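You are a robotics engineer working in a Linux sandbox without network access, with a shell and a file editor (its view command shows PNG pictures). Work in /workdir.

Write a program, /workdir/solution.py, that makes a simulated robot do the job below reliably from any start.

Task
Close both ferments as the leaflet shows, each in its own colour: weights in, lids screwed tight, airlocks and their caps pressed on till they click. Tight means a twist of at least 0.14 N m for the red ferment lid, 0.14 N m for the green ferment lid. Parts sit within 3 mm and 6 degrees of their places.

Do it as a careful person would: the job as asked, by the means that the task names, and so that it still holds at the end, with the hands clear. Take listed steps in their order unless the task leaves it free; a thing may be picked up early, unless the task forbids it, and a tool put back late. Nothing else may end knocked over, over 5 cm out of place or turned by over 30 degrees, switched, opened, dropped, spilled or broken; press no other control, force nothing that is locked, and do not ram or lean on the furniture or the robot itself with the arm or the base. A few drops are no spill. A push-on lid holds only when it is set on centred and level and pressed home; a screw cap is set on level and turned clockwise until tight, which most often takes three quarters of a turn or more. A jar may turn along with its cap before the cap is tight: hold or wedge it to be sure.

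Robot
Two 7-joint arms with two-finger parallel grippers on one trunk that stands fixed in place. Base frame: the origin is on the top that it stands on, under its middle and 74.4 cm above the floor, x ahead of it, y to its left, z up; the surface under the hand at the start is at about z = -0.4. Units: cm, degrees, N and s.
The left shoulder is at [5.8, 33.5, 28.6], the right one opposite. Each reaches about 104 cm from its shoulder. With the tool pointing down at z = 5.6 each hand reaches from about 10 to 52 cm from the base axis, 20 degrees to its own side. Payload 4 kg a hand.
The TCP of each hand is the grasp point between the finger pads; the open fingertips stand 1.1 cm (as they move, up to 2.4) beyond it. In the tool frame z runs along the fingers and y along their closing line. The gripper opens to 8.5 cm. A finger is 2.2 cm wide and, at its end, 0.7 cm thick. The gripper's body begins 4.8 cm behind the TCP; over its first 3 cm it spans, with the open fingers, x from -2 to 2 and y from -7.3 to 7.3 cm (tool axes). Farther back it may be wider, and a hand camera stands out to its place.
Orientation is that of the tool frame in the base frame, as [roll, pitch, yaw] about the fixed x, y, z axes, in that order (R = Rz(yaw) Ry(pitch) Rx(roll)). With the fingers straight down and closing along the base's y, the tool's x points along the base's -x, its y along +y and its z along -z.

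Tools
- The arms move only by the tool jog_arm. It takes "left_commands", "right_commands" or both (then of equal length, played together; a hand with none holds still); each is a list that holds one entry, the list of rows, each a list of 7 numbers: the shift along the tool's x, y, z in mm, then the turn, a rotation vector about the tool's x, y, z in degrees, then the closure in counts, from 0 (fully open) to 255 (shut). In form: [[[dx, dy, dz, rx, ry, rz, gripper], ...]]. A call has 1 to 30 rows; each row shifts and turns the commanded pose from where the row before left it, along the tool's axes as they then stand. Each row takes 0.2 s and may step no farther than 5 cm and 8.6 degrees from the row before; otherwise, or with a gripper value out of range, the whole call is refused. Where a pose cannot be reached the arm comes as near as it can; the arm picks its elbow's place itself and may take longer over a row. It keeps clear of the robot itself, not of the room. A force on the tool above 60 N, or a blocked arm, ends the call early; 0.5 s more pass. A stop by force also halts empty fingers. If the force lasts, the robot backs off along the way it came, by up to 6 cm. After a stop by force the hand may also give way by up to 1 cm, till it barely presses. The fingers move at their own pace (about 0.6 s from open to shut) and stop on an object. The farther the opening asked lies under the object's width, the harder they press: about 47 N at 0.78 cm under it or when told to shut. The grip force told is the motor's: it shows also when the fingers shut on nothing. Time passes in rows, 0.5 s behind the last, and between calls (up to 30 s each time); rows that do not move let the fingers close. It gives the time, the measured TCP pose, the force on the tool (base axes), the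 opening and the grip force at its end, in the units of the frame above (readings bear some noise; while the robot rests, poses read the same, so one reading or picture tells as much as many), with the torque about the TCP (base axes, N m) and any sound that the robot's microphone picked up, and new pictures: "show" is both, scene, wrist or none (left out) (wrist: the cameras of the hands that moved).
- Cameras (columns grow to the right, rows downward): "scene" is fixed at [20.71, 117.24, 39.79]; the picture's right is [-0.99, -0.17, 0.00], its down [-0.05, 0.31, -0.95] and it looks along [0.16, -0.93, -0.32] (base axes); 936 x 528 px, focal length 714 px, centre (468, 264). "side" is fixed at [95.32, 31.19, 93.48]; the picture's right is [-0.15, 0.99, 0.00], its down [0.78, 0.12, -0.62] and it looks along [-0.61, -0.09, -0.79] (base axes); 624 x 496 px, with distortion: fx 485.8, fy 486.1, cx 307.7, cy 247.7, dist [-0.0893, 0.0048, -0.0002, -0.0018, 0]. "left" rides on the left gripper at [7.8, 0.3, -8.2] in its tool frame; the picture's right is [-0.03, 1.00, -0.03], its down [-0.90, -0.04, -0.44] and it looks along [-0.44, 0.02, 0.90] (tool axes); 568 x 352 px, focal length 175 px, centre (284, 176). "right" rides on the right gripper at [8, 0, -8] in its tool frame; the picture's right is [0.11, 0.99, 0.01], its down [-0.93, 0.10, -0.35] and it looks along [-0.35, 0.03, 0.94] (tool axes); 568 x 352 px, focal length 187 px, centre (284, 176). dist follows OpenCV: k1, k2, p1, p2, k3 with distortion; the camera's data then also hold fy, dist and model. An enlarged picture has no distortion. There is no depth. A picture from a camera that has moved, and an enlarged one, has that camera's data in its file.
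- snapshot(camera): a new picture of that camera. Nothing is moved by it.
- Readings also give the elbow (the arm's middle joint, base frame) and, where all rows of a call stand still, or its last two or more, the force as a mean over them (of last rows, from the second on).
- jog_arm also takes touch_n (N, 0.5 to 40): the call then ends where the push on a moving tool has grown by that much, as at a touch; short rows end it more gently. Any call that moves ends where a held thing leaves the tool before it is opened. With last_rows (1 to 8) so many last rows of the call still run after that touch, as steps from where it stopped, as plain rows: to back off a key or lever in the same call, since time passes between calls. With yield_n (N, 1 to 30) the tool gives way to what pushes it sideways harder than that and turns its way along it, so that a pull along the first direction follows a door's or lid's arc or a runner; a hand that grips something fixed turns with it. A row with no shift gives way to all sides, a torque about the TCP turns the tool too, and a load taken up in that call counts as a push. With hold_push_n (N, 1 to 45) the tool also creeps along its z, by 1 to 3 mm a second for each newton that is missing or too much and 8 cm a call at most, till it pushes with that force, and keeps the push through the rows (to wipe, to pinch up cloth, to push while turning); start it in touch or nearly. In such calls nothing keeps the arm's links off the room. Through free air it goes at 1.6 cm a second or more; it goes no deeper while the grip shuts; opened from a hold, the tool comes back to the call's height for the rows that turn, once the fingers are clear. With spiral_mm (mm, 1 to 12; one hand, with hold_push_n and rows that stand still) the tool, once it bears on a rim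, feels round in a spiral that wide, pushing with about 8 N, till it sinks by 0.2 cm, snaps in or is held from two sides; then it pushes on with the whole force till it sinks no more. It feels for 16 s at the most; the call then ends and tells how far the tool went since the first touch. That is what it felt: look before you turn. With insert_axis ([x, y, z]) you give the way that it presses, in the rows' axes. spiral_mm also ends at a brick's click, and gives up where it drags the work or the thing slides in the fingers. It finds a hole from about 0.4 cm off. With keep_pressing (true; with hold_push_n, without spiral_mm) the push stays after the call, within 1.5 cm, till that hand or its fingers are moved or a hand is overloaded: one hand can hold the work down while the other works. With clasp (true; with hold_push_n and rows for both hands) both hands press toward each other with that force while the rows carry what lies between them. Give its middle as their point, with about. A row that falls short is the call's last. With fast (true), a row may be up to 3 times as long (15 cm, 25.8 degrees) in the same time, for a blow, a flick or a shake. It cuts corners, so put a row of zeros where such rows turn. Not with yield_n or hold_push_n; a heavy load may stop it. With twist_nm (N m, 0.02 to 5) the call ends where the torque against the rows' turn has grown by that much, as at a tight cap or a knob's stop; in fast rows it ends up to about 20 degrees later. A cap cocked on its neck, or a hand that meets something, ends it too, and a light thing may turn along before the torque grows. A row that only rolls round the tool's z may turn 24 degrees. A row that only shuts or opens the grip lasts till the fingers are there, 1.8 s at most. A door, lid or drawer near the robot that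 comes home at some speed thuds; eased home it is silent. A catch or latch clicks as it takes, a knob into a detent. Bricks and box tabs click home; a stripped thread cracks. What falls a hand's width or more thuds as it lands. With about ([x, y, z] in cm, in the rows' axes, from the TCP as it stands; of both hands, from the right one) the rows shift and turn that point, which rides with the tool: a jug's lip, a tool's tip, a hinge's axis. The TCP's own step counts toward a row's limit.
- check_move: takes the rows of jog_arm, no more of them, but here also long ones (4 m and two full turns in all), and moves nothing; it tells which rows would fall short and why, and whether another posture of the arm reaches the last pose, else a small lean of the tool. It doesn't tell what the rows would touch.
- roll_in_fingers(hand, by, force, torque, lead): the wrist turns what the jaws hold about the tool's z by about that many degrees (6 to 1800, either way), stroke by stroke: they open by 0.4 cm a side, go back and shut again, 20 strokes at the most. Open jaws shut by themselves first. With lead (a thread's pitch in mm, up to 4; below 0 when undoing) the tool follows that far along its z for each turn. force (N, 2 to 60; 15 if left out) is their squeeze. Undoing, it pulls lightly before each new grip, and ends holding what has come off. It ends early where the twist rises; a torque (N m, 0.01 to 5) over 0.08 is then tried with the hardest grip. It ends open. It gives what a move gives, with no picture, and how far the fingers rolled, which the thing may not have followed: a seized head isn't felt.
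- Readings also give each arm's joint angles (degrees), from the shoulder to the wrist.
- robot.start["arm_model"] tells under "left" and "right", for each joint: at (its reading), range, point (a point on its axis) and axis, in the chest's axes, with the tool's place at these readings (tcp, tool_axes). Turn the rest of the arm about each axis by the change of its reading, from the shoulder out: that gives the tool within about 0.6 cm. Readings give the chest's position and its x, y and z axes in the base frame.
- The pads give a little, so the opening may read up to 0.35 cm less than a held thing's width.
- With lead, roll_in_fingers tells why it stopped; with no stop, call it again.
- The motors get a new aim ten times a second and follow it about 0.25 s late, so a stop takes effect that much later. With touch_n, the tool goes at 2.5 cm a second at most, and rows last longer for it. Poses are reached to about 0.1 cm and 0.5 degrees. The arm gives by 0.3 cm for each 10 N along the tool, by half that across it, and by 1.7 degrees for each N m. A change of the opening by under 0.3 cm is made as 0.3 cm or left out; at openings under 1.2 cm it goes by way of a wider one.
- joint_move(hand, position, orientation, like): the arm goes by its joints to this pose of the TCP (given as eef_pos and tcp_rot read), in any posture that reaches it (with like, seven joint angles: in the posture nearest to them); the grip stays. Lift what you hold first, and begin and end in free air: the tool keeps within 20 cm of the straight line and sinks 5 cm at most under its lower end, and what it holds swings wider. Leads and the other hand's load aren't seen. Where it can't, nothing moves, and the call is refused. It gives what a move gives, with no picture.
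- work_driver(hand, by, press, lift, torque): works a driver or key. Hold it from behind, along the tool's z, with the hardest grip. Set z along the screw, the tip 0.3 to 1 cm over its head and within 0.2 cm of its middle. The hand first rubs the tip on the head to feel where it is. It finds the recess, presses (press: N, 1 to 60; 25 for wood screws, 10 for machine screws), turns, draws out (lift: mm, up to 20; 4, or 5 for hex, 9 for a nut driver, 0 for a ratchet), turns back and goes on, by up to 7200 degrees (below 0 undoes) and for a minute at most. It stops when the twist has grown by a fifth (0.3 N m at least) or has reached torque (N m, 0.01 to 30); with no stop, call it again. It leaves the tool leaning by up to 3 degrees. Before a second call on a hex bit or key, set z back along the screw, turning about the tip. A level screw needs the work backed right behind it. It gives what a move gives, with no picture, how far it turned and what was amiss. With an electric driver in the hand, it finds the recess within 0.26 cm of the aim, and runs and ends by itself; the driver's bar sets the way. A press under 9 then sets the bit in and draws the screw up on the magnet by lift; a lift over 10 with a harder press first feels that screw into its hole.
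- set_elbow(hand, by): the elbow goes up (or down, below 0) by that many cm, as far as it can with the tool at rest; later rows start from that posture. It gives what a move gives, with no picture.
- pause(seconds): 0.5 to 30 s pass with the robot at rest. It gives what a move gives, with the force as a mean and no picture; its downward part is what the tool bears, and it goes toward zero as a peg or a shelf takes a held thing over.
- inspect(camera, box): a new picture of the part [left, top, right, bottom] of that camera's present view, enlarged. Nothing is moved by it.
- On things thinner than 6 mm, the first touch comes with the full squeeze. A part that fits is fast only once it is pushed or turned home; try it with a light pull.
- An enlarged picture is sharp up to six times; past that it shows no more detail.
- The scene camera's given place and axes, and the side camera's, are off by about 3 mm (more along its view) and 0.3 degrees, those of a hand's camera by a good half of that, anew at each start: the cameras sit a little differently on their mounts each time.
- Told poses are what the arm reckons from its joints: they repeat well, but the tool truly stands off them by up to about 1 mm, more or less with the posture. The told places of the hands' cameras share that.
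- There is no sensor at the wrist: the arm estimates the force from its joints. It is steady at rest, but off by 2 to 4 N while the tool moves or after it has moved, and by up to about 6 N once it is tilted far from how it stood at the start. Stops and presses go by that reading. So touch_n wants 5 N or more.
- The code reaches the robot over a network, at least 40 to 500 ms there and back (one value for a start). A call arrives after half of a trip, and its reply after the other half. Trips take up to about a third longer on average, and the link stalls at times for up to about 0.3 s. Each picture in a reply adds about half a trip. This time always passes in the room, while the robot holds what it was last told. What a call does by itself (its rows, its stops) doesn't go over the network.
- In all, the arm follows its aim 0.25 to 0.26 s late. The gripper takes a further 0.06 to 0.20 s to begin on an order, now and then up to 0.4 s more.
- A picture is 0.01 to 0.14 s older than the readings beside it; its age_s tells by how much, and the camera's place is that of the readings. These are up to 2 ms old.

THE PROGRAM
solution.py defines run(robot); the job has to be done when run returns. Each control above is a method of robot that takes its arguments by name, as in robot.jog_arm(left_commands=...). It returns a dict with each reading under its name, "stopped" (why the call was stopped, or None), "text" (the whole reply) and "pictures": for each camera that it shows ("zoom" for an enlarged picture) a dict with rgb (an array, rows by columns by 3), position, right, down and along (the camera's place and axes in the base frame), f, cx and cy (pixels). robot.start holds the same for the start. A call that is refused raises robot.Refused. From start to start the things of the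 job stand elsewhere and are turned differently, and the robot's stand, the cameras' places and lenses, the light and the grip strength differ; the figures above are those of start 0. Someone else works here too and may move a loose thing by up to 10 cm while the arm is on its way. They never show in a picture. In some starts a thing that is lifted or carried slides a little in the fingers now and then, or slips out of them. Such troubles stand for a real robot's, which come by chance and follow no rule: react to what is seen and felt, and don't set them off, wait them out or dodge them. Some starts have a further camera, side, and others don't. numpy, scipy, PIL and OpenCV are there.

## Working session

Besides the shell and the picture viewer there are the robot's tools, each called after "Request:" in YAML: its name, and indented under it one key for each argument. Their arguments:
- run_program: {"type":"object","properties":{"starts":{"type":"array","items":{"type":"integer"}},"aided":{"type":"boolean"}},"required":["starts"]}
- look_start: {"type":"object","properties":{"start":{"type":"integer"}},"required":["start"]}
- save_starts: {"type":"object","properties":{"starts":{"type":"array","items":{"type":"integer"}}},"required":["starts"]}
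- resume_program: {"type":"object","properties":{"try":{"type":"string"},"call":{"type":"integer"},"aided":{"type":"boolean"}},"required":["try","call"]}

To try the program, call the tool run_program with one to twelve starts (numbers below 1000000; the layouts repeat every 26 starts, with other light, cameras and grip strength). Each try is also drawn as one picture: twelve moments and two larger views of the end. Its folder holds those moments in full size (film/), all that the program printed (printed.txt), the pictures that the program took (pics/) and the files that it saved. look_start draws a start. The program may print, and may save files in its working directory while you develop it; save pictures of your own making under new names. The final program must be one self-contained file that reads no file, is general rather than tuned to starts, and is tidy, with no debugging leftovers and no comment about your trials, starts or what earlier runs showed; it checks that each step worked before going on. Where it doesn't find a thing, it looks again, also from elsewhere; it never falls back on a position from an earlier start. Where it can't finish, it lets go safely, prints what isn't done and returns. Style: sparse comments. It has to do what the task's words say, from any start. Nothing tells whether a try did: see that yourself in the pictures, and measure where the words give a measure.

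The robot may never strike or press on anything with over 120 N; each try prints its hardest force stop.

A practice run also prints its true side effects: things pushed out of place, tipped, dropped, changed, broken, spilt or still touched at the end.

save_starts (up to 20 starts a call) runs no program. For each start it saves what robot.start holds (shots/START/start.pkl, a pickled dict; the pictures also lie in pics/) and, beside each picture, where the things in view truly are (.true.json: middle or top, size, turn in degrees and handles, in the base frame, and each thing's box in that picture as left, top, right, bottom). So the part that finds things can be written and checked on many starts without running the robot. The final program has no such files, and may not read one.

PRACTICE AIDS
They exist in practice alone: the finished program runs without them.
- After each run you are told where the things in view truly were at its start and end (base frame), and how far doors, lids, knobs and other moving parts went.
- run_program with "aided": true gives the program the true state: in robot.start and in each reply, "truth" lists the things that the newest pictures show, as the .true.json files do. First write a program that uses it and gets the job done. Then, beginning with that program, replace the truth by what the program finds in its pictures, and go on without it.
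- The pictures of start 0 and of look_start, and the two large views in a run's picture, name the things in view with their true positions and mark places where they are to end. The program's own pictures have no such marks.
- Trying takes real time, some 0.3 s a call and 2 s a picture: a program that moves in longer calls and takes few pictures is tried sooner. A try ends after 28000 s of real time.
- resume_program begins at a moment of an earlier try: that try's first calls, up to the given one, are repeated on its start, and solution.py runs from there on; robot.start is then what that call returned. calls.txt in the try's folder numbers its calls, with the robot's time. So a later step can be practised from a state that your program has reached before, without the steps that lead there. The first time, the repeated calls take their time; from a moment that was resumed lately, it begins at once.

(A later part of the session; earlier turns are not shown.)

```bash
cd /workdir; sed -n 1,290p src/60_job.py
```

```text
# ---------------------------------------------------------------- the job

STATIONS = (((32, 53, 49), (34, 41, 0), 25), ((46, 28, 49), (35, 31, 0), 0), ((28, 7, 49), (32, 19, 0), 25))
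ASIDE = np.vstack([np.zeros(3), circle(4, 0, 8), circle(8.5, 1, 8), circle(10, 6, 8)])
# How far back and down a level hand may go to see past its fingers.
RETREATS = ((0, 0), (9, 1), (9, 7), (16, 7))
OVER_SEAT = ((3.5, 15), (5, 22))
BEFORE_END = ((2, 16), (5, 20), (9, 17), (9, 30), (16, 22))
CARRIERS = {None: (RING, LEVEL), 'jar': (JAR_IN_RING, SIDEWAYS), 'lid': (SHAPES['lid'], LEVEL),
            'airlock': (SHAPES['airlock'], (1, 1, 1, 0.3, 0.3, 1))}
# Where the fingertips can bear on a part: the height of its top and the opening that meets it.
TOPS = {'lid': (1.6, 4.0), 'airlock': (8.5, 2.4), 'cap': (1.3, 1.6)}
# A jar that slides in the fingers is still held by its neck.
SQUEEZE, NECK = 0.9, 5.3
TIGHT = 0.14
THREAD, STROKE = 450, 250
TRIES = 8


class Job:
    def __init__(self, robot):
        self.robot, self.readings = robot, dict(robot.start)
        self.hands = [Hand(robot, self.readings, side) for side in ('left', 'right')]
        self.hands[0].other, self.hands[1].other = self.hands[::-1]
        self.world = World([hand.chain.shoulder for hand in self.hands])
        self.surveys, self.lost = 0, True

    # ------------------------------------------------------------ moving about

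    def unwind(self, hand):
        """Rows let the shoulder wind up by degrees; set it back where there is room to."""
        joints = hand.read('joint angles')
        if abs(joints[2]) > 25 and clearance(self.world, hand, np.linspace(joints, hand.posture, 7)).min() > 1.5:
            hand.swing_to(hand.pose, hand.posture)

    def drive(self, hand, postures, by_joints):
        """Go through the postures leg by leg; tell whether the arm kept to them."""
        for first in range(0, len(postures) - 1, 16):
            leg = postures[first:first + 17]
            path = hand.chain.forward(leg)
            # Rows leave it open which way a straight wrist will bend.
            if by_joints or np.abs(leg[:, 5]).min() < 10:
                stopped = any(hand.swing_to(path[i], leg[i]) for i in range(len(leg) - 1, 0, -4)[::-1])
            else:
                stopped = hand.follow(path)
            if stopped:
                raise Lost(f'the {hand.side} hand met something on its way')
            if not hand.pose.near(path[-1], 0.9, 1.5):
                return False
            self.unwind(hand)
        return True

    def travel(self, hand, goal):
        chain = hand.chain
        for by_joints in (False, True, False):
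            postures = np.vstack([chain.nearest(goal, hand.posture), chain.easiest(goal)])
            posture = postures[np.argmin(chain.strain(postures) + [0, 1])]
            if chain.slack(posture) < 0:
                break
            if self.drive(hand, route(self.world, hand, posture), by_joints):
                return
        raise Setback(f'out of reach for the {hand.side} hand')

    def park(self, hand):
        place = np.array([18, 72, 40]) * hand.mirror
        rest = Pose(place, frame(-UP, place - hand.chain.shoulder))
        if not hand.pose.near(rest, 3, 12):
            self.travel(hand, rest)

    def ease(self, hand, goal, speed=1.5, touch=8):
        """Move gently toward the goal till something is touched; return how far it still is."""
        way = unit(goal.p - hand.pose.p)
        for _ in range(4):
            before = hand.pose.p
            if not hand.line(goal, speed, touch_n=touch) or (hand.pose.p - before) @ way < 0.1:
                break
        return (goal.p - hand.pose.p) @ way

    # ------------------------------------------------------------ looking

    def survey(self):
        """Look over the whole bench, from a little elsewhere each time."""
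        panoramas, triples = [], []
        elsewhere = min(self.surveys, 1) * 5 * direction(90, 137 * (self.surveys - 1))
        self.surveys += 1
        for hand in self.hands:
            if hand.pose.p[2] < 35:
                hand.line(Pose(at_height(hand.pose.p, 37), hand.pose.rot))
        for hand in self.hands:
            self.park(hand.other)
            hand.opening = OPEN
            for eye, aim, pitch in STATIONS:
                rot = frame(np.subtract(aim, eye) * hand.mirror, X) @ turn(Y, 10)
                eye = eye * hand.mirror + elsewhere
                self.travel(hand, Pose(eye - rot @ hand.mount.p, rot))
                if hand.correction is ORIGIN:
                    hand.calibrate()
                panoramas.append(hand.panorama())
                rot = rot @ turn(Y, pitch)
                triples.append([])
                for shift in (0, -7 * X, 7 * Y * hand.mirror):
                    hand.line(Pose(eye + shift - rot @ hand.mount.p, rot))
                    triples[-1].append(hand.snapshot())
        self.world.read_furniture(panoramas)
        self.world.read_parts(panoramas)
        del panoramas
        self.world.read_clutter(np.vstack([surface_points(triple, self.world.table) for triple in triples]))
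        self.lost = False

    def onlooker(self, point, rings):
        """The hand that looks most easily at this point, open and with the other out of its way."""
        hand = min(self.hands, key=lambda hand: np.sort(effort(hand, overlooks(hand, point, rings)))[25])
        self.park(hand.other)
        hand.grip(OPEN)
        return hand

    def watch(self, hand, shape, pose, tools, count=2, margin=1.2, without=(), endwise=False):
        views = []
        for tool in vantages(self.world, hand, shape, pose, tools, count, [hand.part, *without], endwise):
            self.travel(hand, tool)
            views.append(hand.look(shape, pose, margin))
        return views

    def hunt(self, part):
        """Search the surroundings of where the part was last, and failing that the whole bench."""
        if part.pose:
            spot, rings = Pose(at_height(part.middle, self.world.table + THICK)), [(5, 39), (14, 39)]
            hand = self.onlooker(spot.p, rings)
            views = self.watch(hand, PATCH, spot, overlooks(hand, spot.p, rings), 3, without=self.world.parts.values())
            fit = self.world.seek(part, views, spot.p[:2, None] + [-17, 17])
            if fit.match > 0.85 * part.shape.sure:
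                part.pose, part.astray = fit.pose, False
                return
        self.survey()
        if not part.pose:
            raise Setback(f'the {part} is not in sight')

    def confirm(self, part, views):
        """Measure a loose part in close views; tell whether it is still there in the last of them."""
        shape = part.shape
        ways = [part.pose] if part.lies_either_way else [part.pose, flipped(shape, part.pose)]
        fits = [polish(shape, way, views) for way in ways]
        fit = max(fits, key=lambda fit: fit.match - 0.1 * (fit.pose.axis[2] < -0.2))
        fit = refine(shape, fit.pose, views, start=0.1)
        newest = refine(shape, fit.pose, views[-1:], FIXED, start=0.05)
        if min(fit.match, 1.3 * newest.match) < shape.sure or tint_of(shape, fit.pose, part.colour, views) < 0.15:
            return False
        pose = part.pose = fit.pose
        if shape.ends_alike and not part.lies_either_way:
            mouth_up = pose if pose.axis[2] < 0 else flipped(shape, pose)
            pose = mouth_up if openness(shape, mouth_up, views) > 0 else flipped(shape, mouth_up)
        if angle(pose.axis, UP) < (1.5 if part.kind == 'airlock' else 7):
            pose = refine(shape, Pose(pose.at(shape.height / 2) - shape.height / 2 * UP), views, LEVEL, start=0.1).pose
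        part.pose = pose
        return pose.p[2] - shape.underside(pose.axis) > self.world.table - 0.7

    def tell_ends(self, hand, part):
        """Look at both ends of a lying part, and turn its pose round if need be."""
        shape, ways, views = part.shape, [part.pose, flipped(part.shape, part.pose)], []
        for way in ways:
            tools = overlooks(hand, part.middle - (11 + shape.height / 2) * way.axis, BEFORE_END)
            views += self.watch(hand, shape, way, tools, 1, shape.height / 3 + 0.5, [part], endwise=True)
        if shape.ends_alike:
            scores = [openness(shape, track(shape, way, [view], 0.5, 6).pose, [view]) for way, view in zip(ways, views)]
        else:
            scores = [track(shape, way, views, starts=5).match for way in ways]
        part.pose = ways[np.argmax(scores)]

    def check_load(self, hand):
        shape = hand.part.shape
        fit = fit_held(shape, hand.pose, hand.held, hand.look(shape, hand.load, with_load=False))
        if fit.match < 0.85 * shape.sure:
            raise Setback(f'the {hand.part} has slid in the fingers')
        hand.held = hand.pose.inverse() @ fit.pose

    def check_carrier(self, hand, part, hover):
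        """Measure what the part goes onto, with the arm that brings it."""
        world, carrier = self.world, self.world.carrier(part)
        shape, loose = CARRIERS[SEATS[part.kind][0]]
        pose = carrier.pose if carrier else world.ring(part.ferment)
        ahead = at_height(hover.axis, 0)
        tools = hover.shifted(np.vstack([ASIDE - back * ahead - down * norm(ahead) * UP for back, down in RETREATS]))
        fit = realign(shape, pose, self.watch(hand, shape, pose, tools, without=world.stack(part.ferment)), loose)
        if fit.match < shape.sure:
            raise Lost(f'the place for the {part} is not where it was')
        shift = fit.pose.p - pose.p
        for other in world.stack(part.ferment):
            other.pose = fit.pose if other is carrier else other.pose.shifted(shift)
        if not carrier:
            world.stand = world.stand.shifted(shift)

    def is_seated(self, hand, part):
        shape, seat = part.shape, self.world.seat(part)
        hand.grip(OPEN)
        tools = overlooks(hand, seat.at(shape.height), OVER_SEAT)
        views = self.watch(hand, shape, seat, tools, without=[part, *self.world.stack(part.ferment)])
        if part.kind == 'bell':
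            airlock = self.world.carrier(part)
            airlock.pose = realign(airlock.shape, airlock.pose, views, SIDEWAYS).pose
        fit = refine(shape, self.world.seat(part), views, SIDEWAYS)
        if fit.match < 0.75 * shape.sure or norm(fit.pose.p - self.world.seat(part).p) > 0.5:
            return False
        part.pose = fit.pose
        return True

    # ------------------------------------------------------------ taking and setting down

    def approach(self, part):
        """Get a hand over the part, looking closely, till plan and sight agree."""
        pick, views = choose_pick(self.world, self.hands, part), []
        hand = pick.hand
        self.park(hand.other)
        hand.opening = OPEN
        if part.lies_either_way:
            self.tell_ends(hand, part)
            pick = choose_pick(self.world, [hand], part)
        for count in (3 if part.kind == 'jar' else 2, 1, 1):
            views = views[-2:] + self.watch(hand, part.shape, part.pose, pick.hover.shifted(ASIDE), count, 1.5, [part])
            if not self.confirm(part, views):
                part.false_places.append(part.middle)
                raise Setback(f'the {part} is not where it was')
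            pick = choose_pick(self.world, [hand], part)
            if hand.pose.near(pick.hover, 12, 35):
                break
        self.travel(hand, pick.hover)
        return pick

    def take(self, part):
        pick = self.approach(part)
        hand, grasp, shape = pick.hand, pick.grasp, part.shape
        hand.opening = pick.opening
        above = pick.tool.advanced(-max(reach(pick.opening) - grasp.held.place(shape.cloud)[:, 2].min() + 0.8, 2))
        hand.trim(above)
        last = refine(shape, part.pose, [hand.look(shape, part.pose)], RESTING, Pose(part.middle), 0.1)
        if last.match < 0.6 * shape.sure:
            raise Setback(f'the {part} has moved')
        if self.ease(hand, pick.tool, 2.5) > 0.35:
            part.bumps.extend(pick.tool.place(fingertips(grasp.width)))
            raise Setback(f'the fingers met something beside the {part}')
        hand.grip(min(grasp.width, NECK) - SQUEEZE)
        if not -0.5 < hand.width - grasp.width < 0.15:
            part.bumps.extend(pick.tool.place(fingertips(grasp.width)))
            raise Setback(f'the fingers did not close on the {part}')
        part.bumps.clear()
        foot = (hand.pose.inverse() @ part.pose).p
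        hand.part, hand.held = part, Pose(foot * [1, 0, 1], grasp.held.rot)
        hand.line(hand.pose.shifted(5 * UP), 6)
        return pick

    def let_go(self, hand, slack=1.4, clear=3.0):
        """Open the fingers and draw them back clear of the part."""
        back = reach(hand.width) - hand.held.place(hand.part.shape.cloud)[:, 2].min()
        hand.release(hand.width + slack)
        hand.line(hand.pose.advanced(-back - clear), 6)

    def set_down(self, hand):
        """Set the held part down in a free place; tell whether it stands as it was held."""
        part = hand.part
        with contextlib.suppress(Setback):
            self.check_load(hand)
        spots = free_spots(self.world, hand, part)
        _, tool, rest = resting_place(self.world, hand, part, hand.held, hand.width, spots)
        if tool is None:
            raise Setback(f'no room to set the {part} down')
        self.travel(hand, tool.shifted(5 * UP))
        if self.ease(hand, tool.shifted(0.7 * UP), 2.5) < 0.3:
            self.ease(hand, tool.shifted(-0.5 * UP), 1, 6)
        self.let_go(hand, 2.4)
        upright, part.pose = angle(part.pose.axis, UP) < 10, rest
        return upright

    # ------------------------------------------------------------ fitting

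    def line_up(self, hand):
        """Bring the held part just over its seat; return the tool's pose with the part let in."""
        world, part = self.world, hand.part
        goal = goal_of(world, part, hand.held, hand.width)
        _, tool = fitting(world, hand, part, hand.held, hand.width)
        rise = part.entry - (goal.p - world.seat(part).p) @ goal.axis
        self.check_carrier(hand, part, tool.shifted((rise + 4) * UP))
        for gap in (2.5, 0.7):
            goal = goal_of(world, part, hand.held, hand.width)
            tool = Pose(goal.p, swing(hand.load.axis, goal.axis) @ hand.load.rot) @ hand.held.inverse()
            if gap > 1:
                self.travel(hand, tool.shifted((rise + gap) * goal.axis))
                self.check_load(hand)
        hand.trim(tool.shifted((rise + gap) * goal.axis))
        return tool

    def shortfall(self, hand):
```

```bash
cd /workdir; sed -n 291,520p src/60_job.py
```

```text
        seat = self.world.seat(hand.part)
        return (hand.load.p - seat.p) @ seat.axis

    def lower_in(self, hand, tool):
        part = hand.part
        over = 0 if part.kind == 'bell' else 0.1
        if self.ease(hand, tool.shifted(-over * UP), 1.2) > over + 0.35:
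            return False
        if part.kind != 'jar':
            hand.trim(Pose(at_height(tool.p, hand.pose.p[2] + over), tool.rot))
        self.let_go(hand, 0.55 if part.kind == 'weight' else 1.4)
        if not self.is_seated(hand, part):
            raise Setback(f'the {part} does not sit in its place')
        return True

    def centre(self, hand, bell):
        """Bring a bell to the middle of its airlock with one fingertip, twisting so that it slides."""
        opening, world = 3.5, self.world
        from_tip = Pose(np.array([0, opening / 2 + 0.45, reach(opening)])).inverse()
        for _ in range(3):
            move = world.seat(bell).p - bell.pose.p
            if norm(move) < 0.18:
                return
            tips = Pose(bell.pose.at(bell.shape.height) + move / 2, frame(-UP, np.cross(move, UP))).spun([0, 180])
            costs = effort(hand, tips @ from_tip) + crowding(world, tips @ from_tip, opening, world.stack(bell.ferment))
            tool, hand.opening = tips[costs.argmin()] @ from_tip, opening
            self.travel(hand, tool.advanced(-5))
            hand.trim(tool.advanced(-2))
            if self.ease(hand, tool.advanced(0.4), 0.8, 5) < 0.8:
                shares = np.linspace(0, 1, 25)
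                tips = (hand.pose @ from_tip.inverse()).shifted(np.outer(ramp(shares, 0, 0.7), move))
                hand.follow(tips.spun(16 * np.sin(4 * np.pi * shares)) @ from_tip, hold_push_n=6)
            hand.line(hand.pose.advanced(-0.5), 0.5)
            self.lift_off(hand)
            if not self.is_seated(hand, bell):
                return

    def bear_on(self, hand, part):
        """Set the fingertips on top of a part; return how far it stands above its seat."""
        top, opening = TOPS[part.kind]
        tool = Pose(self.world.seat(part).at(top + reach(opening)), frame(-UP, hand.pose.rot[:, 0] + 0.01 * X))
        hand.grip(opening)
        if not hand.pose.near(tool, 6, 10):
            tool = tool.spun(YAWS[effort(hand, tool.spun(YAWS)).argmin()])
            self.travel(hand, tool.advanced(-3))
        hand.trim(tool.advanced(-1))
        self.ease(hand, tool.advanced(0.6), 1)
        return hand.pose.p[2] - tool.p[2]

    def lift_off(self, hand):
        clear = hand.pose.advanced(-4.5)
        if hand.line(clear, 8):
            hand.line(clear, 8)

    def wind_back(self, hand, lid, wanted):
        """Turn the empty hand back till it has this much room clockwise; return what it has."""
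        for _ in range(2):
            back = min(wanted - turning_room(self.world, hand, lid), turning_room(self.world, hand, lid, -1))
            if back > 10:
                rows = int(back / 20) + 1
                hand.jog([[0, 0, 0, 0, 0, -back / rows]] * rows)
        self.unwind(hand)
        return turning_room(self.world, hand, lid)

    def wind(self, hand, lid, degrees):
        """Turn the lid clockwise by its rim, stroke by stroke, pressing it on its thread."""
        grasp, seat = GRASPS['lid'][0], self.world.seat(lid)
        while degrees > 1:
            if hand.part:
                stroke = np.clip(turning_room(self.world, hand, lid), 1, min(degrees, STROKE))
            else:
                hand.grip(grasp.width + 1.4)
                stroke = degrees / np.ceil(degrees / STROKE)
                stroke = min(stroke, max(self.wind_back(hand, lid, stroke + 20), 40))
                foot = at_height(seat.p, max(lid.pose.p[2], seat.p[2]))
                hand.trim(Pose(foot + grasp.held.p[2] * UP, frame(-UP, hand.pose.rot[:, 0])))
                hand.grip(grasp.width - SQUEEZE)
                hand.part, hand.held = lid, grasp.held
            axis = Pose(hand.load.p)
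            turns = axis.spun(-np.linspace(0, stroke, int(stroke / 8) + 2)) @ axis.inverse()
            hand.follow(turns @ hand.pose, hold_push_n=13)
            self.let_go(hand, clear=2.5)
            degrees -= stroke

    def tighten(self, hand, lid):
        """Wedge the jar in its ring by bearing on the lid while turning it; return the twist and its height."""
        def twist(**options):
            hand.jog([[0, 0, 0, 0, 0, 3]] * 4, **options)
            return hand.read('moment')[2]

        room = self.wind_back(hand, lid, 190)
        idle = np.mean([twist() for _ in range(4)])
        height, torques = self.bear_on(hand, lid), [0]
        for _ in range(np.clip(room // 12 - 4, 5, 10)):
            torque = twist(hold_push_n=35, keep_pressing=True) - idle
            if hand.read('contact_force')[2] > 25:
                torques.append(torque)
            if len(torques) > 4 and np.mean(torques[-3:]) > 1.8 * TIGHT:
                break
        self.lift_off(hand)
        return np.mean(torques[-3:]), height

    def screw_on(self, hand, tool):
        lid = hand.part
        self.ease(hand, tool, 0.8)
        if self.shortfall(hand) > lid.entry - 0.3:
            return False
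        for degrees, margin, leeway in ((THREAD + 15, 1.5, 0.3), (STROKE, 1.25, 0.4), (THREAD, 1, 0.55)):
            with contextlib.suppress(Setback):
                self.wind(hand, lid, degrees)
                torque, height = self.tighten(hand, lid)
                if torque > margin * TIGHT and height < leeway:
                    return True
        lid.tries = TRIES
        raise Setback(f'the {lid} does not come tight')

    def press_on(self, hand, tool):
        part, hand.clicked = hand.part, False
        self.ease(hand, tool, 0.8)
        if self.shortfall(hand) > part.entry - 0.25 and not hand.clicked:
            return False
        way = (-self.world.seat(part).axis @ hand.pose.rot).tolist()
        for force in (15, 24):
            if not hand.clicked:
                hand.jog(np.zeros((6, 6)), hold_push_n=force, insert_axis=way)
        self.let_go(hand)
        if not hand.clicked:
            self.bear_on(hand, part)
            for force in (32, 45, 45):
                if not hand.clicked:
                    hand.jog(np.zeros((8, 6)), hold_push_n=force)
            self.lift_off(hand)
        if not hand.clicked:
            raise Setback(f'the {part} does not click')
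        return True

    def fit(self, part):
        for _ in range(4):
            pick = self.take(part)
            if pick.rest is None:
                break
            if not self.set_down(pick.hand):
                self.hunt(part)
        else:
            raise Setback(f'the {part} does not come to lie so that it can be fitted')
        hand = pick.hand
        join = {'lid': self.screw_on, 'airlock': self.press_on, 'cap': self.press_on}.get(part.kind, self.lower_in)
        for _ in range(3):
            if join(hand, self.line_up(hand)):
                if part.kind == 'bell':
                    self.centre(hand, part)
                return
            hand.line(hand.pose.shifted((part.entry + 2) * UP), 5)
        raise Setback(f'the {part} does not go in')

    # ------------------------------------------------------------ the whole

    def free(self, hand):
        """Put down whatever the hand holds, and get it clear."""
        if hand.part:
            with contextlib.suppress(Setback, self.robot.Refused):
                self.set_down(hand)
        if hand.part:
            with contextlib.suppress(Dropped):
                self.ease(hand, hand.pose.shifted((self.world.table - hand.pose.p[2]) * UP), 2)
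            hand.release(hand.width + 1.4)
        if hand.pose.p[2] < self.world.table + 26:
            hand.grip(hand.width + 0.6)
            hand.line(hand.pose.advanced(-5), 8)

    def fell_in(self, part):
        """Whether a part that only has to lie in its place has got there by itself."""
        seat = self.world.seat(part)
        if part.kind in TOPS or not part.pose or norm((part.middle - seat.p)[:2]) > 2:
            return False
        return self.is_seated(self.onlooker(seat.at(part.shape.height), OVER_SEAT), part)

    def attempt(self, part):
        after_survey = self.lost
        try:
            if self.lost:
                self.survey()
            if not self.fell_in(part):
                if part.astray:
                    self.hunt(part)
                self.fit(part)
            part.pose, part.fitted = self.world.seat(part), True
        except (Setback, self.robot.Refused) as setback:
            print(f'Setback: {setback}.')
            part.tries, part.astray = part.tries + 1, True
            for hand in self.hands:
                self.free(hand)
            if isinstance(setback, Lost):
                self.lost = True
                if after_survey and part.kind == 'weight':
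                    self.world.carrier(part).fitted = False

    def next_part(self):
        undone = [part for part in self.world.parts.values() if not part.fitted]
        given_up = {part.ferment for part in undone if part.tries >= TRIES}
        return next((part for part in undone if part.ferment not in given_up), None)

    def review(self, cap):
        """See that a finished ferment still stands with its cap on."""
        with contextlib.suppress(Setback, self.robot.Refused):
            cap.fitted = cap.fitted and self.is_seated(self.onlooker(cap.middle, OVER_SEAT), cap)

    def run(self):
        while part := self.next_part():
            self.attempt(part)
        for colour in COLOURS:
            self.review(self.world.parts[colour, 'cap'])
        for hand in self.hands:
            with contextlib.suppress(Setback, self.robot.Refused):
                self.park(hand)
        undone = [str(part) for part in self.world.parts.values() if not part.fitted]
        print(f"Not done: {', '.join(undone)}." if undone else 'Both ferments are closed.')


def run(robot):
    Job(robot).run()
```

```bash
cd /workdir; cat dev/dry.py; cat dev/why.py; cat dev/debug.py
```

```text
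"""Kinematic dry run: dry.py first last step [v]"""
import sys, os; sys.path.insert(0, 'dev')
os.environ['OPENBLAS_NUM_THREADS'] = '1'
import pickle, time, traceback, builtins
import lib
from lib import *
from ik import IK
cv2.setNumThreads(1); np.set_printoptions(precision=1, suppress=True, linewidth=200)
LAY = pickle.load(open('data/layouts.pkl', 'rb')); S = {}; V = 'v' in sys.argv
def say(*a): S['log'].append(' '.join(f'{x:.1f}' if isinstance(x, (float, np.floating)) else str(x) for x in a)); V and builtins.print(S['log'][-1], flush=True)
lib.print = say
def where():
    f = sys._getframe(); n = []
    while f:
        if f.f_code.co_filename.endswith('lib.py'): n.append(f.f_code.co_name)
        f = f.f_back
    return [x for x in n if x not in ('jog', 'follow', 'run', 'attempt', 'fit', '<listcomp>')][::-1]
class Fake:
    class Refused(Exception): pass
    def __init__(s, start):
        s.start = dict(start); s.ik = {}; s.q = {}; s.w = {}; s.block = {}; s.clock = 0; s.n = 0
        for h in ('left', 'right'):
            s.ik[h] = IK(Chain(start['arm_model'][h], start['chest position'], start['chest axes'])); s.q[h] = np.array(start[h + '_joint angles']); s.w[h] = 8.5; s.block[h] = 0
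    def reply(s, text='', F=0, M=0):
        r = dict(text=text, stopped=None, clock=s.clock); s.n += 1
        for h in s.q:
            _, _, p, R = s.ik[h].fk(s.q[h])
            r.update({h + '_eef_pos': p, h + '_tcp_rot': Rotation.from_matrix(R).as_euler('xyz', degrees=True), h + '_joint angles': s.q[h], h + '_gripper_width': s.w[h], h + '_contact_force': [0, 0, F], h + '_moment': [0, 0, M]})
        return r
    def meets(s, h, q):
        o = 'left' if h == 'right' else 'right'
        a = s.ik[h].c.spine(np.atleast_2d(q)); b = s.ik[o].c.spine(s.q[o][None])[0]
        return norm(a[:, :22, None] - b).min((1, 2)) < 11.5
    def check(s, h, qs):
        if not len(qs): return
        j = S['job']; hand = j.hands[h == 'right']; w = S['true']; qs = np.array(qs); wh = where(); part = S.get('part')
        tools = hand.chain.forward(qs); free = 'travel' in wh or 'unwind' in wh
        without = [hand.part] if free and 'wind' not in wh and 'tighten' not in wh else [part] + (w.stack(part.ferment) if part else [])
        cloud = np.vstack(tool_blocks(s.w[h]))
        if free or (wh[-2:] == ['line_up', 'line']): cloud = hand.cloud if hand.part else cloud; without = without if free else [hand.part]
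        g = np.minimum(w.gaps(tools.place(cloud), without).min(1), w.gaps(hand.chain.spine(qs)[:, 8:16]).min(1) - 4)
        if g.min() < (0.5 if free else -0.15) and not (wh[-1] == 'grip' or 'set_down' in wh and not free and g.min() > -0.6):
            i = g.argmin(); P = tools[i].place(cloud); k = w.gaps(P, without).argmin()
            say('  NEAR' if g.min() > 0 else '  HIT', f'{g.min():.2f}', h, '/'.join(wh), part, 'at', P[k], 'tool pt', cloud[k], f'row {i}/{len(g)}')
    def jog_arm(s, left_commands=None, right_commands=None, **o):
        h = 'left' if left_commands else 'right'; rows = (left_commands or right_commands)[0]; ik = s.ik[h]; q = s.q[h]; _, _, p, R = ik.fk(q); qs = []
        assert 1 <= len(rows) <= 30
        for r in rows:
            r = np.array(r)
            if norm(r[:3]) > 50 or norm(r[3:6]) > (24 if not r[:5].any() else 8.6): say('  REFUSED row', r, where()); raise s.Refused('row')
        for i, r in enumerate(rows):
            p = p + R @ np.array(r[:3]) / 10; R = R @ Rotation.from_rotvec(r[3:6], degrees=True).as_matrix()
            q, ep, er = ik.step(q, p, R, 25); qs.append(q); s.clock += .2
            if ep > 1 or er > 3: say('  SHORT', h, '/'.join(where()), S.get('part'), p, q.round()); break
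        m = s.meets(h, np.array(qs))
        if m.any(): say('  MEETS', h, '/'.join(where()), S.get('part')); qs = qs[:m.argmax()]
        if qs: s.q[h] = qs[-1]
        s.clock += .6; s.w[h] = max(OPEN * (1 - rows[0][6] / 255), s.block[h]); s.check(h, qs)
        kp = bool(o.get('keep_pressing'))
        return s.reply('heard: a snap' if o.get('hold_push_n', 0) == 32 else '', 35 * kp, .4 * kp)
    def joint_move(s, hand, position, orientation, like):
        ik = s.ik[hand]; q, ep, er = ik.step(np.clip(like, ik.c.low, ik.c.high), np.array(position), Rotation.from_euler('xyz', orientation, degrees=True).as_matrix(), 60)
        qs = np.linspace(s.q[hand], q, 12); P = ik.c.forward(qs).p; d = P[-1] - P[0]
        off = norm(P - P[0] - np.outer(np.clip((P - P[0]) @ d / (d @ d + 1e-9), 0, 1), d)).max()
        if ep > .5 or er > 2 or off > 20 or P[:, 2].min() < min(P[0, 2], P[-1, 2]) - 5 or s.meets(hand, qs).any():
            if 'unwind' not in where(): say('  REFUSED swing', '/'.join(where()), s.q[hand].round(), q.round())
            raise s.Refused('no way')
        if V and 'unwind' not in where(): say('  swing', s.q[hand].round(), q.round())
        s.q[hand] = q; s.clock += 3; s.check(hand, qs); return s.reply()
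same = lambda shape, pose, *a, **k: Fit(pose, 1.)
def _refine(shape, pose, views, loose=None, *a, **k):
    if shape is SHAPES['bell'] and loose is SIDEWAYS and 'centre' not in where(): return Fit(pose.shifted(.3 * direction(90, S['rng'].uniform(0, 360))), 1.)
    return Fit(pose, 1.)
lib.refine = _refine; lib.track = lib.realign = same; lib.fit_held = lambda shape, tool, held, view: Fit(tool @ held, 1.); lib.openness = lambda *a: 0.
lib.surface_points = lambda *a: np.zeros((0, 3))
for n in ('look', 'panorama', 'snapshot', 'calibrate'): setattr(Hand, n, lambda *a, **k: None)
Job.confirm = lambda *a: True
World.seek = lambda w, part, *a: Fit(part.pose, 1.)
_clutter = World.read_clutter
World.read_parts = World.read_clutter = lambda *a: None
def _furn(w, views):
    if w is S['true']: return
    for k, p in w.parts.items(): p.pose = S['true'].parts[k].pose
    vars(w).update({k: v for k, v in vars(S['true']).items() if k != 'parts'}); S['true'] = w
World.read_furniture = _furn
def hook(cls, name, before=None, after=None):
    f = getattr(cls, name)
    def g(self, *a, **k):
        before and before(self, *a); r = f(self, *a, **k); after and after(self, r, *a); return r
    setattr(cls, name, g)
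def _picked(j, k, p):
    j.robot.block[k.hand.side] = k.grasp.width; S['picks'] += 1
    if V or k.cost > 12: say('  pick', p, k.hand.side, 'cost', k.cost, 'at', p.middle, 'tilt', round(angle(p.pose.axis, UP)), 'tooltilt', round(angle(k.tool.axis, -UP)), k.hand.posture.round(), *(['STAGE', k.rest.p] if k.rest else []))
hook(Job, 'approach', after=_picked)
hook(Job, 'attempt', lambda j, p: S.update(part=p))
hook(Job, 'wind', lambda j, h, *a: j.robot.block.update({h.side: 6.1}), lambda j, r, h, *a: j.robot.block.update({h.side: 0}))
hook(Hand, 'release', lambda h, *a: 'wind' in where() or h.robot.block.update({h.side: 0}))
def make(seed):
    rng = S['rng'] = np.random.default_rng(seed); key = seed if seed < 26 else rng.choice(list(LAY)); L = LAY[key]
    sh = [np.array([6, y, 28.6]) for y in (33, -33)]; note = f'layout {key}'
    while True:
        T = ORIGIN if seed < 26 else Pose(np.array([rng.uniform(-6, 6), rng.uniform(-30, 30), 0]), turn(UP, rng.uniform(-25, 25)))
        w = World(sh); w.table = L['table']; w.stand = T @ Pose(*L['stand']); w.boards = [T @ Pose(*b) for b in L['boards']]
        w.sockets = dict(zip(COLOURS, STAND.sockets[::1 if L['redfirst'] else -1]))
        for k, p in w.parts.items(): p.pose = T @ Pose(*L['parts'][k])
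        feet = np.array([at_height(x, w.table + .6) for x in sh])
        if seed < 26: break
        if 17 < w.stand.p[0] < 33 and -19 < w.stand.p[1] < 22 and all(12 < b.p[0] < 41 and -56 < b.p[1] < 64 and abs(bearing(b.rot[:, 0]) + 90) < 19 and BOARD.distance(b.inverse().place(feet)).min() > 5.5 for b in w.boards) and STAND.distance(w.stand.inverse().place(feet)).min() > 7 and all(norm((p.middle - feet)[:, :2]).min() > 9.5 for p in w.parts.values()): break
    _clutter(w, np.repeat(T.place(L['pts']), 6, 0) + rng.uniform(-.3, .3, (6 * len(L['pts']), 3)) * [1, 1, 0])
    for mode in ([] if seed < 26 else ['move', 'drop']):
        p = rng.choice(list(w.parts.values())); s = p.shape; old = p.pose
        for _ in range(200):
            axis = old.axis; c = old.at(s.height / 2) + rng.uniform(3, 10) * direction(90, rng.uniform(0, 360))
            if mode == 'drop':
                c += rng.uniform() * (w.ring(p.ferment).p - old.p)
                axis = direction(rng.choice({'jar': [0, 90], 'weight': [0, 0, 132], 'lid': [0, 0, 170], 'airlock': [90], 'bell': [0, 90, 90, 180], 'cap': [0, 180]}[p.kind]), rng.uniform(0, 360))
            elif p.kind == 'airlock' and axis[2] > .5: axis = direction(90, rng.uniform(0, 360))
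            on = any(BOARD.distance(b.inverse().place(at_height(c, w.table + .6)[None]))[0] < -.59 for b in w.boards)
            pose = Pose(at_height(c - s.height / 2 * axis, w.table + on * THICK + s.underside(axis)), any_frame(axis))
            pts = pose.place(s.cloud)
            if w.gaps(pts + .3 * UP, [p]).min() > .1 and norm((c - feet)[:, :2]).min() > 9.5 and c[0] > 6: p.pose = pose; note += f' {mode} {p} {p.middle} {angle(axis, UP):.0f}'; break
    return L, w, note + f' stand {w.stand.p[:2]} ring {min(norm((w.ring(c).p - feet)[:, :2]).min() for c in COLOURS):.0f}'
def dry(seed):
    L, w, note = make(seed); r = Fake(L['start']); S.update(true=w, log=[], part=None, picks=0); t = time.time(); j = S['job'] = Job(r)
    try: j.run()
    except Exception: say('CRASH', traceback.format_exc())
    log = [x for i, x in enumerate(S['log']) if x not in S['log'][:i] and x != 'Both ferments are closed.']
    builtins.print(f"## {seed} {note}: {r.clock:.0f}s {r.n} calls {S['picks']} picks {time.time() - t:.0f}r".replace("ferment's ", ''), *([] if V else [x.replace("ferment's ", '') for x in log[:14] + log[14:][-1:]]), sep='\n', flush=True)
if __name__ == '__main__':
    for seed in eval(sys.argv[1]):
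        if seed >= 26 or seed in LAY: dry(seed)
import sys; sys.path.insert(0,'dev')
from dry import *
import dry as D, lib
D.V=True
_r=lib.route
def route(w,h,q):
    try: return _r(w,h,q)
    except Setback:
        print(where(),h.posture,q,h.pose.p,h.pose.axis,h.chain.forward(q[None]).p,h.chain.forward(q[None]).axis)
        for span,top in itertools.product((100,40),(0,14,27,45)):
            P=paced(h.chain,[h.posture,*[h.chain.raised(e,top,span) for e in(h.posture,q)],q]); g=clearance(w,h,P); print(span,top,len(g),g.argmin(),g.min().round(2),g[[0,-1]],h.chain.forward(P).p[g.argmin()])
        raise SystemExit
lib.route=route
_v=lib.vantages
def vantages(w,h,shape,pose,tools,*a):
    try: return _v(w,h,shape,pose,tools,*a)
    except Setback:
        print(where(),pose.p,pose.axis,tools.p.mean(0),tools.axis[0],np.sort(effort(h,tools))[:5],np.sort(w.gaps(tools.place(h.cloud),[h.part]).min(1))[-5:]); raise SystemExit
lib.vantages=vantages
_c=lib.choose_pick
def choose_pick(w,hs,p):
    try: return _c(w,hs,p)
    except Setback:
        print(where(),p.middle,p.pose.axis,[h.side for h in hs],free_spots(w,hs[0],p),[(k.hand.side,round(k.cost,1)) for k in picks(w,hs,p,p.pose,False)[:5]]); raise SystemExit
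lib.choose_pick=choose_pick
for s in eval(sys.argv[1]):
    try: D.dry(s)
    except SystemExit: print('## stop',s)
import os, traceback
cv2.setNumThreads(1)
_J = {'fits': []}
def _name(p): return {'jar': {'red': 'chilli jar', 'green': 'gherkin jar'}[p.ferment], 'weight': 'pickle weight', 'bell': 'airlock bell', 'lid': p.ferment + ' ferment lid', 'airlock': p.ferment + ' airlock', 'cap': p.ferment + ' airlock cap'}[p.kind]
def _true(p, pose=None):
    pose = pose or p.pose; ts = _J['robot'].truth.get(_name(p))
    return min(ts, key=lambda t: norm(pose.at(p.shape.height / 2) - t['centre'])) if ts and pose else None
def _err(p, pose=None):
    pose = pose or p.pose; t = _true(p, pose)
    if pose is None: return 'NONE'
    m = pose.at(p.shape.height / 2)
    with np.printoptions(precision=2, suppress=True):
        return f'at {m} tilt {angle(pose.axis, UP):.1f}' + (f" err {m - t['centre']} true tilt {t['tilt']}" if t else '')
_refine = refine
def refine(shape, pose, views, *a, **k):
    f = _refine(shape, pose, views, *a, **k); _J.setdefault('fits', []).append((shape, f, views)); del _J['fits'][:-6]; return f
def _crop(v, shape, pose, size=300):
    P, px, n, l = v.trace(shape, pose); lo, hi = px.min(0), px.max(0); c = (lo + hi) / 2; h = (hi - lo).max() * .62; k = size / 2 / h
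    im = cv2.warpAffine(np.clip(v.rgb, 0, 255).astype(np.uint8)[..., ::-1].copy(), np.c_[np.eye(2) * k, size / 2 - k * c], (size, size), flags=cv2.INTER_CUBIC)
    for q in px[(l > 0) & v.shows(P)]: cv2.circle(im, tuple(int(round(x * 16)) for x in (q - c) * k + size / 2), 16, (255, 0, 0), -1, cv2.LINE_AA, 4)
    return im
def _draw(tag, pose=None):
    shape, f, views = _J['fits'][-1]; views = _J.pop('views', views); os.makedirs('dbg', exist_ok=True); n = _J['robot'].n
    h = _J.get('hand'); name = [k for k, s in SHAPES.items() if s is shape]
    with open('fits.pkl', 'ab') as o: pickle.dump(dict(tag=tag, n=n, shape=name and name[0], pose=_plain(pose or f.pose), prior=_plain(_J.pop('prior', None)), tool=h and _plain(h.pose), match=f.match, part=str(_J.get('part')), truth=dict(_J['robot'].truth),
        views=[dict(rgb=cv2.imencode('.png', np.uint8(np.clip(v.rgb, 0, 255)))[1], clear=cv2.imencode('.png', v.clear)[1], position=v.eye, right=v.axes[0], down=v.axes[1], along=v.axes[2], f=v.f, cx=v.centre[0] + .5, cy=v.centre[1] + .5) for v in views]), o)
    for i, v in enumerate(views):
        im = _crop(v, shape, pose or f.pose)
        for c, w in (((0, 0, 0), 3), ((255, 255, 255), 1)): cv2.putText(im, f'{n} {tag}', (2, 14), 0, .5, c, w)
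        cv2.imwrite(f'dbg/{n:04d}_{tag}_{i}.png', im)
def _ms(n): return 'm ' + ' '.join(f'{f.match:.2f}' for _, f, _ in _J['fits'][-n:])
def _hook(cls, name, after=None, before=None):
    f = getattr(cls, name)
    def g(self, *a, **k):
        if before: before(self, *a, **k)
        try: r = f(self, *a, **k)
        except Setback as e:
            if after and name in ('jog', 'check_carrier', 'check_load'): after(self, 'EXC', *a, **k)
            raise
        if after: after(self, r, *a, **k)
        return r
    setattr(cls, name, g)
def _t(): return f"[{_J['robot'].n} {_J['job'].readings['clock']:.0f}s]"
def _jog(h, r, steps, **k):
    ex = [x for x in h.readings['text'].split('\n') if not x.startswith(('left_', 'right_', 'chest', 'clock')) and 'joints allow' not in x and x.strip()]
    if k or r or ex or not np.any(steps): print('      ', _t(), h.side[0], len(steps), {a: b for a, b in k.items() if a != 'insert_axis'} or '', h.pose.p, 'F', h.read('contact_force'), 'Mz', float(h.read('moment')[2]), 'w', h.width, float(h.read('gripper_force')), 'j7', int(h.read('joint angles')[6]), ex or '', *(['short', float(_J['job'].shortfall(h))] if h.part and k else []))
_hook(Hand, 'jog', _jog)
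_hook(Hand, 'swing_to', before=lambda h, g, q: h.pose.near(g, .1, 1) or print('   SWING', _t(), h.pose.p, g.p, q, h.read('joint angles')))
_hook(Hand, 'calibrate', lambda h, r: print('calib', h.side, h.correction.p, _ms(1)))
def _sv(j, r):
    print(_t(), 'survey table', j.world.table, 'stand', j.world.stand.p, len(j.world.boards))
    for p in j.world.parts.values():
        t = _true(p)
        if not t or norm(p.middle - t['centre']) > .5 or abs(angle(p.pose.axis, UP) - t['tilt']) > 6: print('  ', p, _err(p))
_hook(Job, 'survey', _sv)
def _cf(j, r, p, views): print('   confirm', _t(), r, _J.pop('tr', ''), _ms(3), _err(p), _J.pop('open', '')); _J['views'] = views; _draw('loc-' + p.kind, p.pose if r else None)
_hook(Job, 'confirm', _cf, lambda *a: _J.update(fits=[], tr=[]))
_hook(Job, 'tell_ends', lambda j, r, h, p: print('   ends', _t(), _err(p), _J.pop('tr', '')), lambda *a: _J.update(tr=[]))
_track = track
def track(*a, **k):
    f = _track(*a, **k); _J['tr'] = (_J.get('tr', []) + [round(float(f.match), 2)])[-2:]; return f
_hook(Job, 'hunt', lambda j, r, p: print('   HUNT', _t(), p, _err(p)))
def _sk(w, f, p, views, area=None):
    if len(views) > 4: return
    f = f.pose and f
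    print('   seek', f and (_err(p, f.pose), round(float(f.match), 2)), [(t['centre'], t['tilt']) for t in _J['robot'].truth.get(_name(p), [])])
    _J['fits'].append((p.shape, f or Fit(p.pose, 0), views)); _J.update(part=p, prior=p.pose); _draw('seek-' + p.kind)
_hook(World, 'seek', _sk)
def _cl(j, r, h): d = _J['held'].inverse() @ h.held; print('   load', _t(), r or '', _ms(3), 'moved', h.held.p - _J['held'].p, angle(d.axis, UP), _err(h.part, h.load)); _draw('held-' + h.part.kind, h.load)
_hook(Job, 'check_load', _cl, lambda j, h: _J.update(held=h.held, hand=h, prior=h.load))
_realign = realign
def realign(shape, pose, views, loose):
    f = _realign(shape, pose, views, loose); _J['fits'].append((shape, f, views)); return f
def _cc(j, r, h, p, hover): c = j.world.carrier(p); print('   carrier', _t(), r or '', _ms(2), 'moved', j.world.seat(p).p - _J['seat'].p, _err(c) if c else ''); _draw('for-' + p.kind)
_hook(Job, 'check_carrier', _cc, lambda j, h, p, hv: _J.update(seat=j.world.seat(p)))
def _ap(j, k, p): print('   pick', _t(), k.hand.side, 'cost', k.cost, 'lean', angle(k.grasp.held.axis, -UP), 'tooltilt', angle(k.tool.axis, -UP), 'open', k.opening, 'STAGE' if k.rest else '', k.hand.read('joint angles').round())
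_hook(Job, 'approach', _ap)
_hook(Job, 'take', lambda j, k, p: print('   taken', _ms(1)))
def _ft(j, r, p):
    c = j.world.carrier(p); t = _true(p); u = _true(c) if c else None
    if t and (u or not c):
        base = np.array(u['centre']) - c.shape.height / 2 * UP if c else j.world.ring(p.ferment).p
        print('   DONE', _t(), 'true foot on carrier', np.array(t['centre']) - p.shape.height / 2 * UP - base, 'tilt', t['tilt'], 'yaw', t['yaw'], u and u['yaw'])
_hook(Job, 'fit', _ft, lambda j, p: (print(_t(), f'{time.time() - _J["t0"]:.0f}r', '==', p), _save(j), _J.update(part=p)))
def _save(j):
    import gzip
    with gzip.open(f"state_{_J['robot'].n}.pkl", 'wb', 1) as f: pickle.dump(_plain({'world': j.world, 'hands': j.hands, 'readings': {k: v for k, v in j.readings.items() if k != 'pictures'}}), f)
def _plain(o):
    if isinstance(o, (list, tuple)): return type(o)(map(_plain, o))
    if isinstance(o, dict): return {k: _plain(v) for k, v in o.items()}
    if isinstance(o, np.ndarray) and o.size > 1e6: return np.float16(np.minimum(o, 7))
    if type(o).__name__ in globals() and hasattr(o, '__dict__'): return {'__cls': type(o).__name__, **{k: _plain(v) for k, v in vars(o).items() if k not in ('robot', 'readings', 'other')}}
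    return o
def _rich(o):
    if isinstance(o, (list, tuple)): return type(o)(map(_rich, o))
    if isinstance(o, np.ndarray) and o.dtype == np.float16: return np.float32(o)
    if isinstance(o, dict):
        d = {k: _rich(v) for k, v in o.items()}
        if '__cls' not in d: return d
        r = object.__new__(globals()[d.pop('__cls')]); vars(r).update({'bumps': [], **d} if 'false_places' in d else d); return r
    return o
def _restore(robot, fn):
    import gzip
    d = _rich(pickle.load(gzip.open(fn))); first = pickle.load(open(os.path.dirname(fn) + '/first.pkl', 'rb'))
    now, robot.start = robot.start, first; j = Job(robot); j.readings.update(d['readings']); j.readings.update(now); j.world = d['world']
    for h, g in zip(j.hands, d['hands']): vars(h).update(vars(g))
    j.lost = False; j.surveys = 1; robot.n = int(fn.split('_')[-1][:-4]); return j
_open = openness
def openness(s, p, vs):
    r = _open(s, p, vs); _J['open'] = f'open {r:.2f} ' + _ms(2)
    if abs(p.axis[2]) < .5: print('   end', _J.pop('open')); _draw('end', p)
    return r
def _cs(j, r, h, p): print('   seated', _t(), r, _ms(1), p.pose.p - j.world.seat(p).p); _draw('in-' + p.kind)
_hook(Job, 'is_seated', _cs)
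def _tg(j, r, h, p): print('   tight', _t(), np.array(r), 'turned', (_J['rel'] - _rel(j, p) - 200) % 360 + 200 if _true(p) else '')
def _rel(j, p): return _true(p) and _true(p)['yaw'] - _true(j.world.carrier(p))['yaw']
_hook(Job, 'tighten', _tg, lambda j, h, p: _true(p) and print('   wound', (_J['rel'] - _rel(j, p) - 200) % 360 + 200))
_hook(Job, 'screw_on', None, lambda j, h, t: _J.update(rel=_rel(j, h.part)))
def run(robot):
    _J['t0'] = time.time(); _J['robot'] = robot if hasattr(type(robot), 'replay') else Rec(robot); _J['job'] = _restore(_J['robot'], RESUME) if 'RESUME' in globals() else Job(_J['robot']); pickle.dump(_J['robot'].start, open('first.pkl', 'wb'))
    try: _J['job'].run()
    except (Exception, SystemExit): print('CRASH', traceback.format_exc().replace('\n', '\n>'))
    print(_t(), 'END', time.time() - _J['t0'])
```

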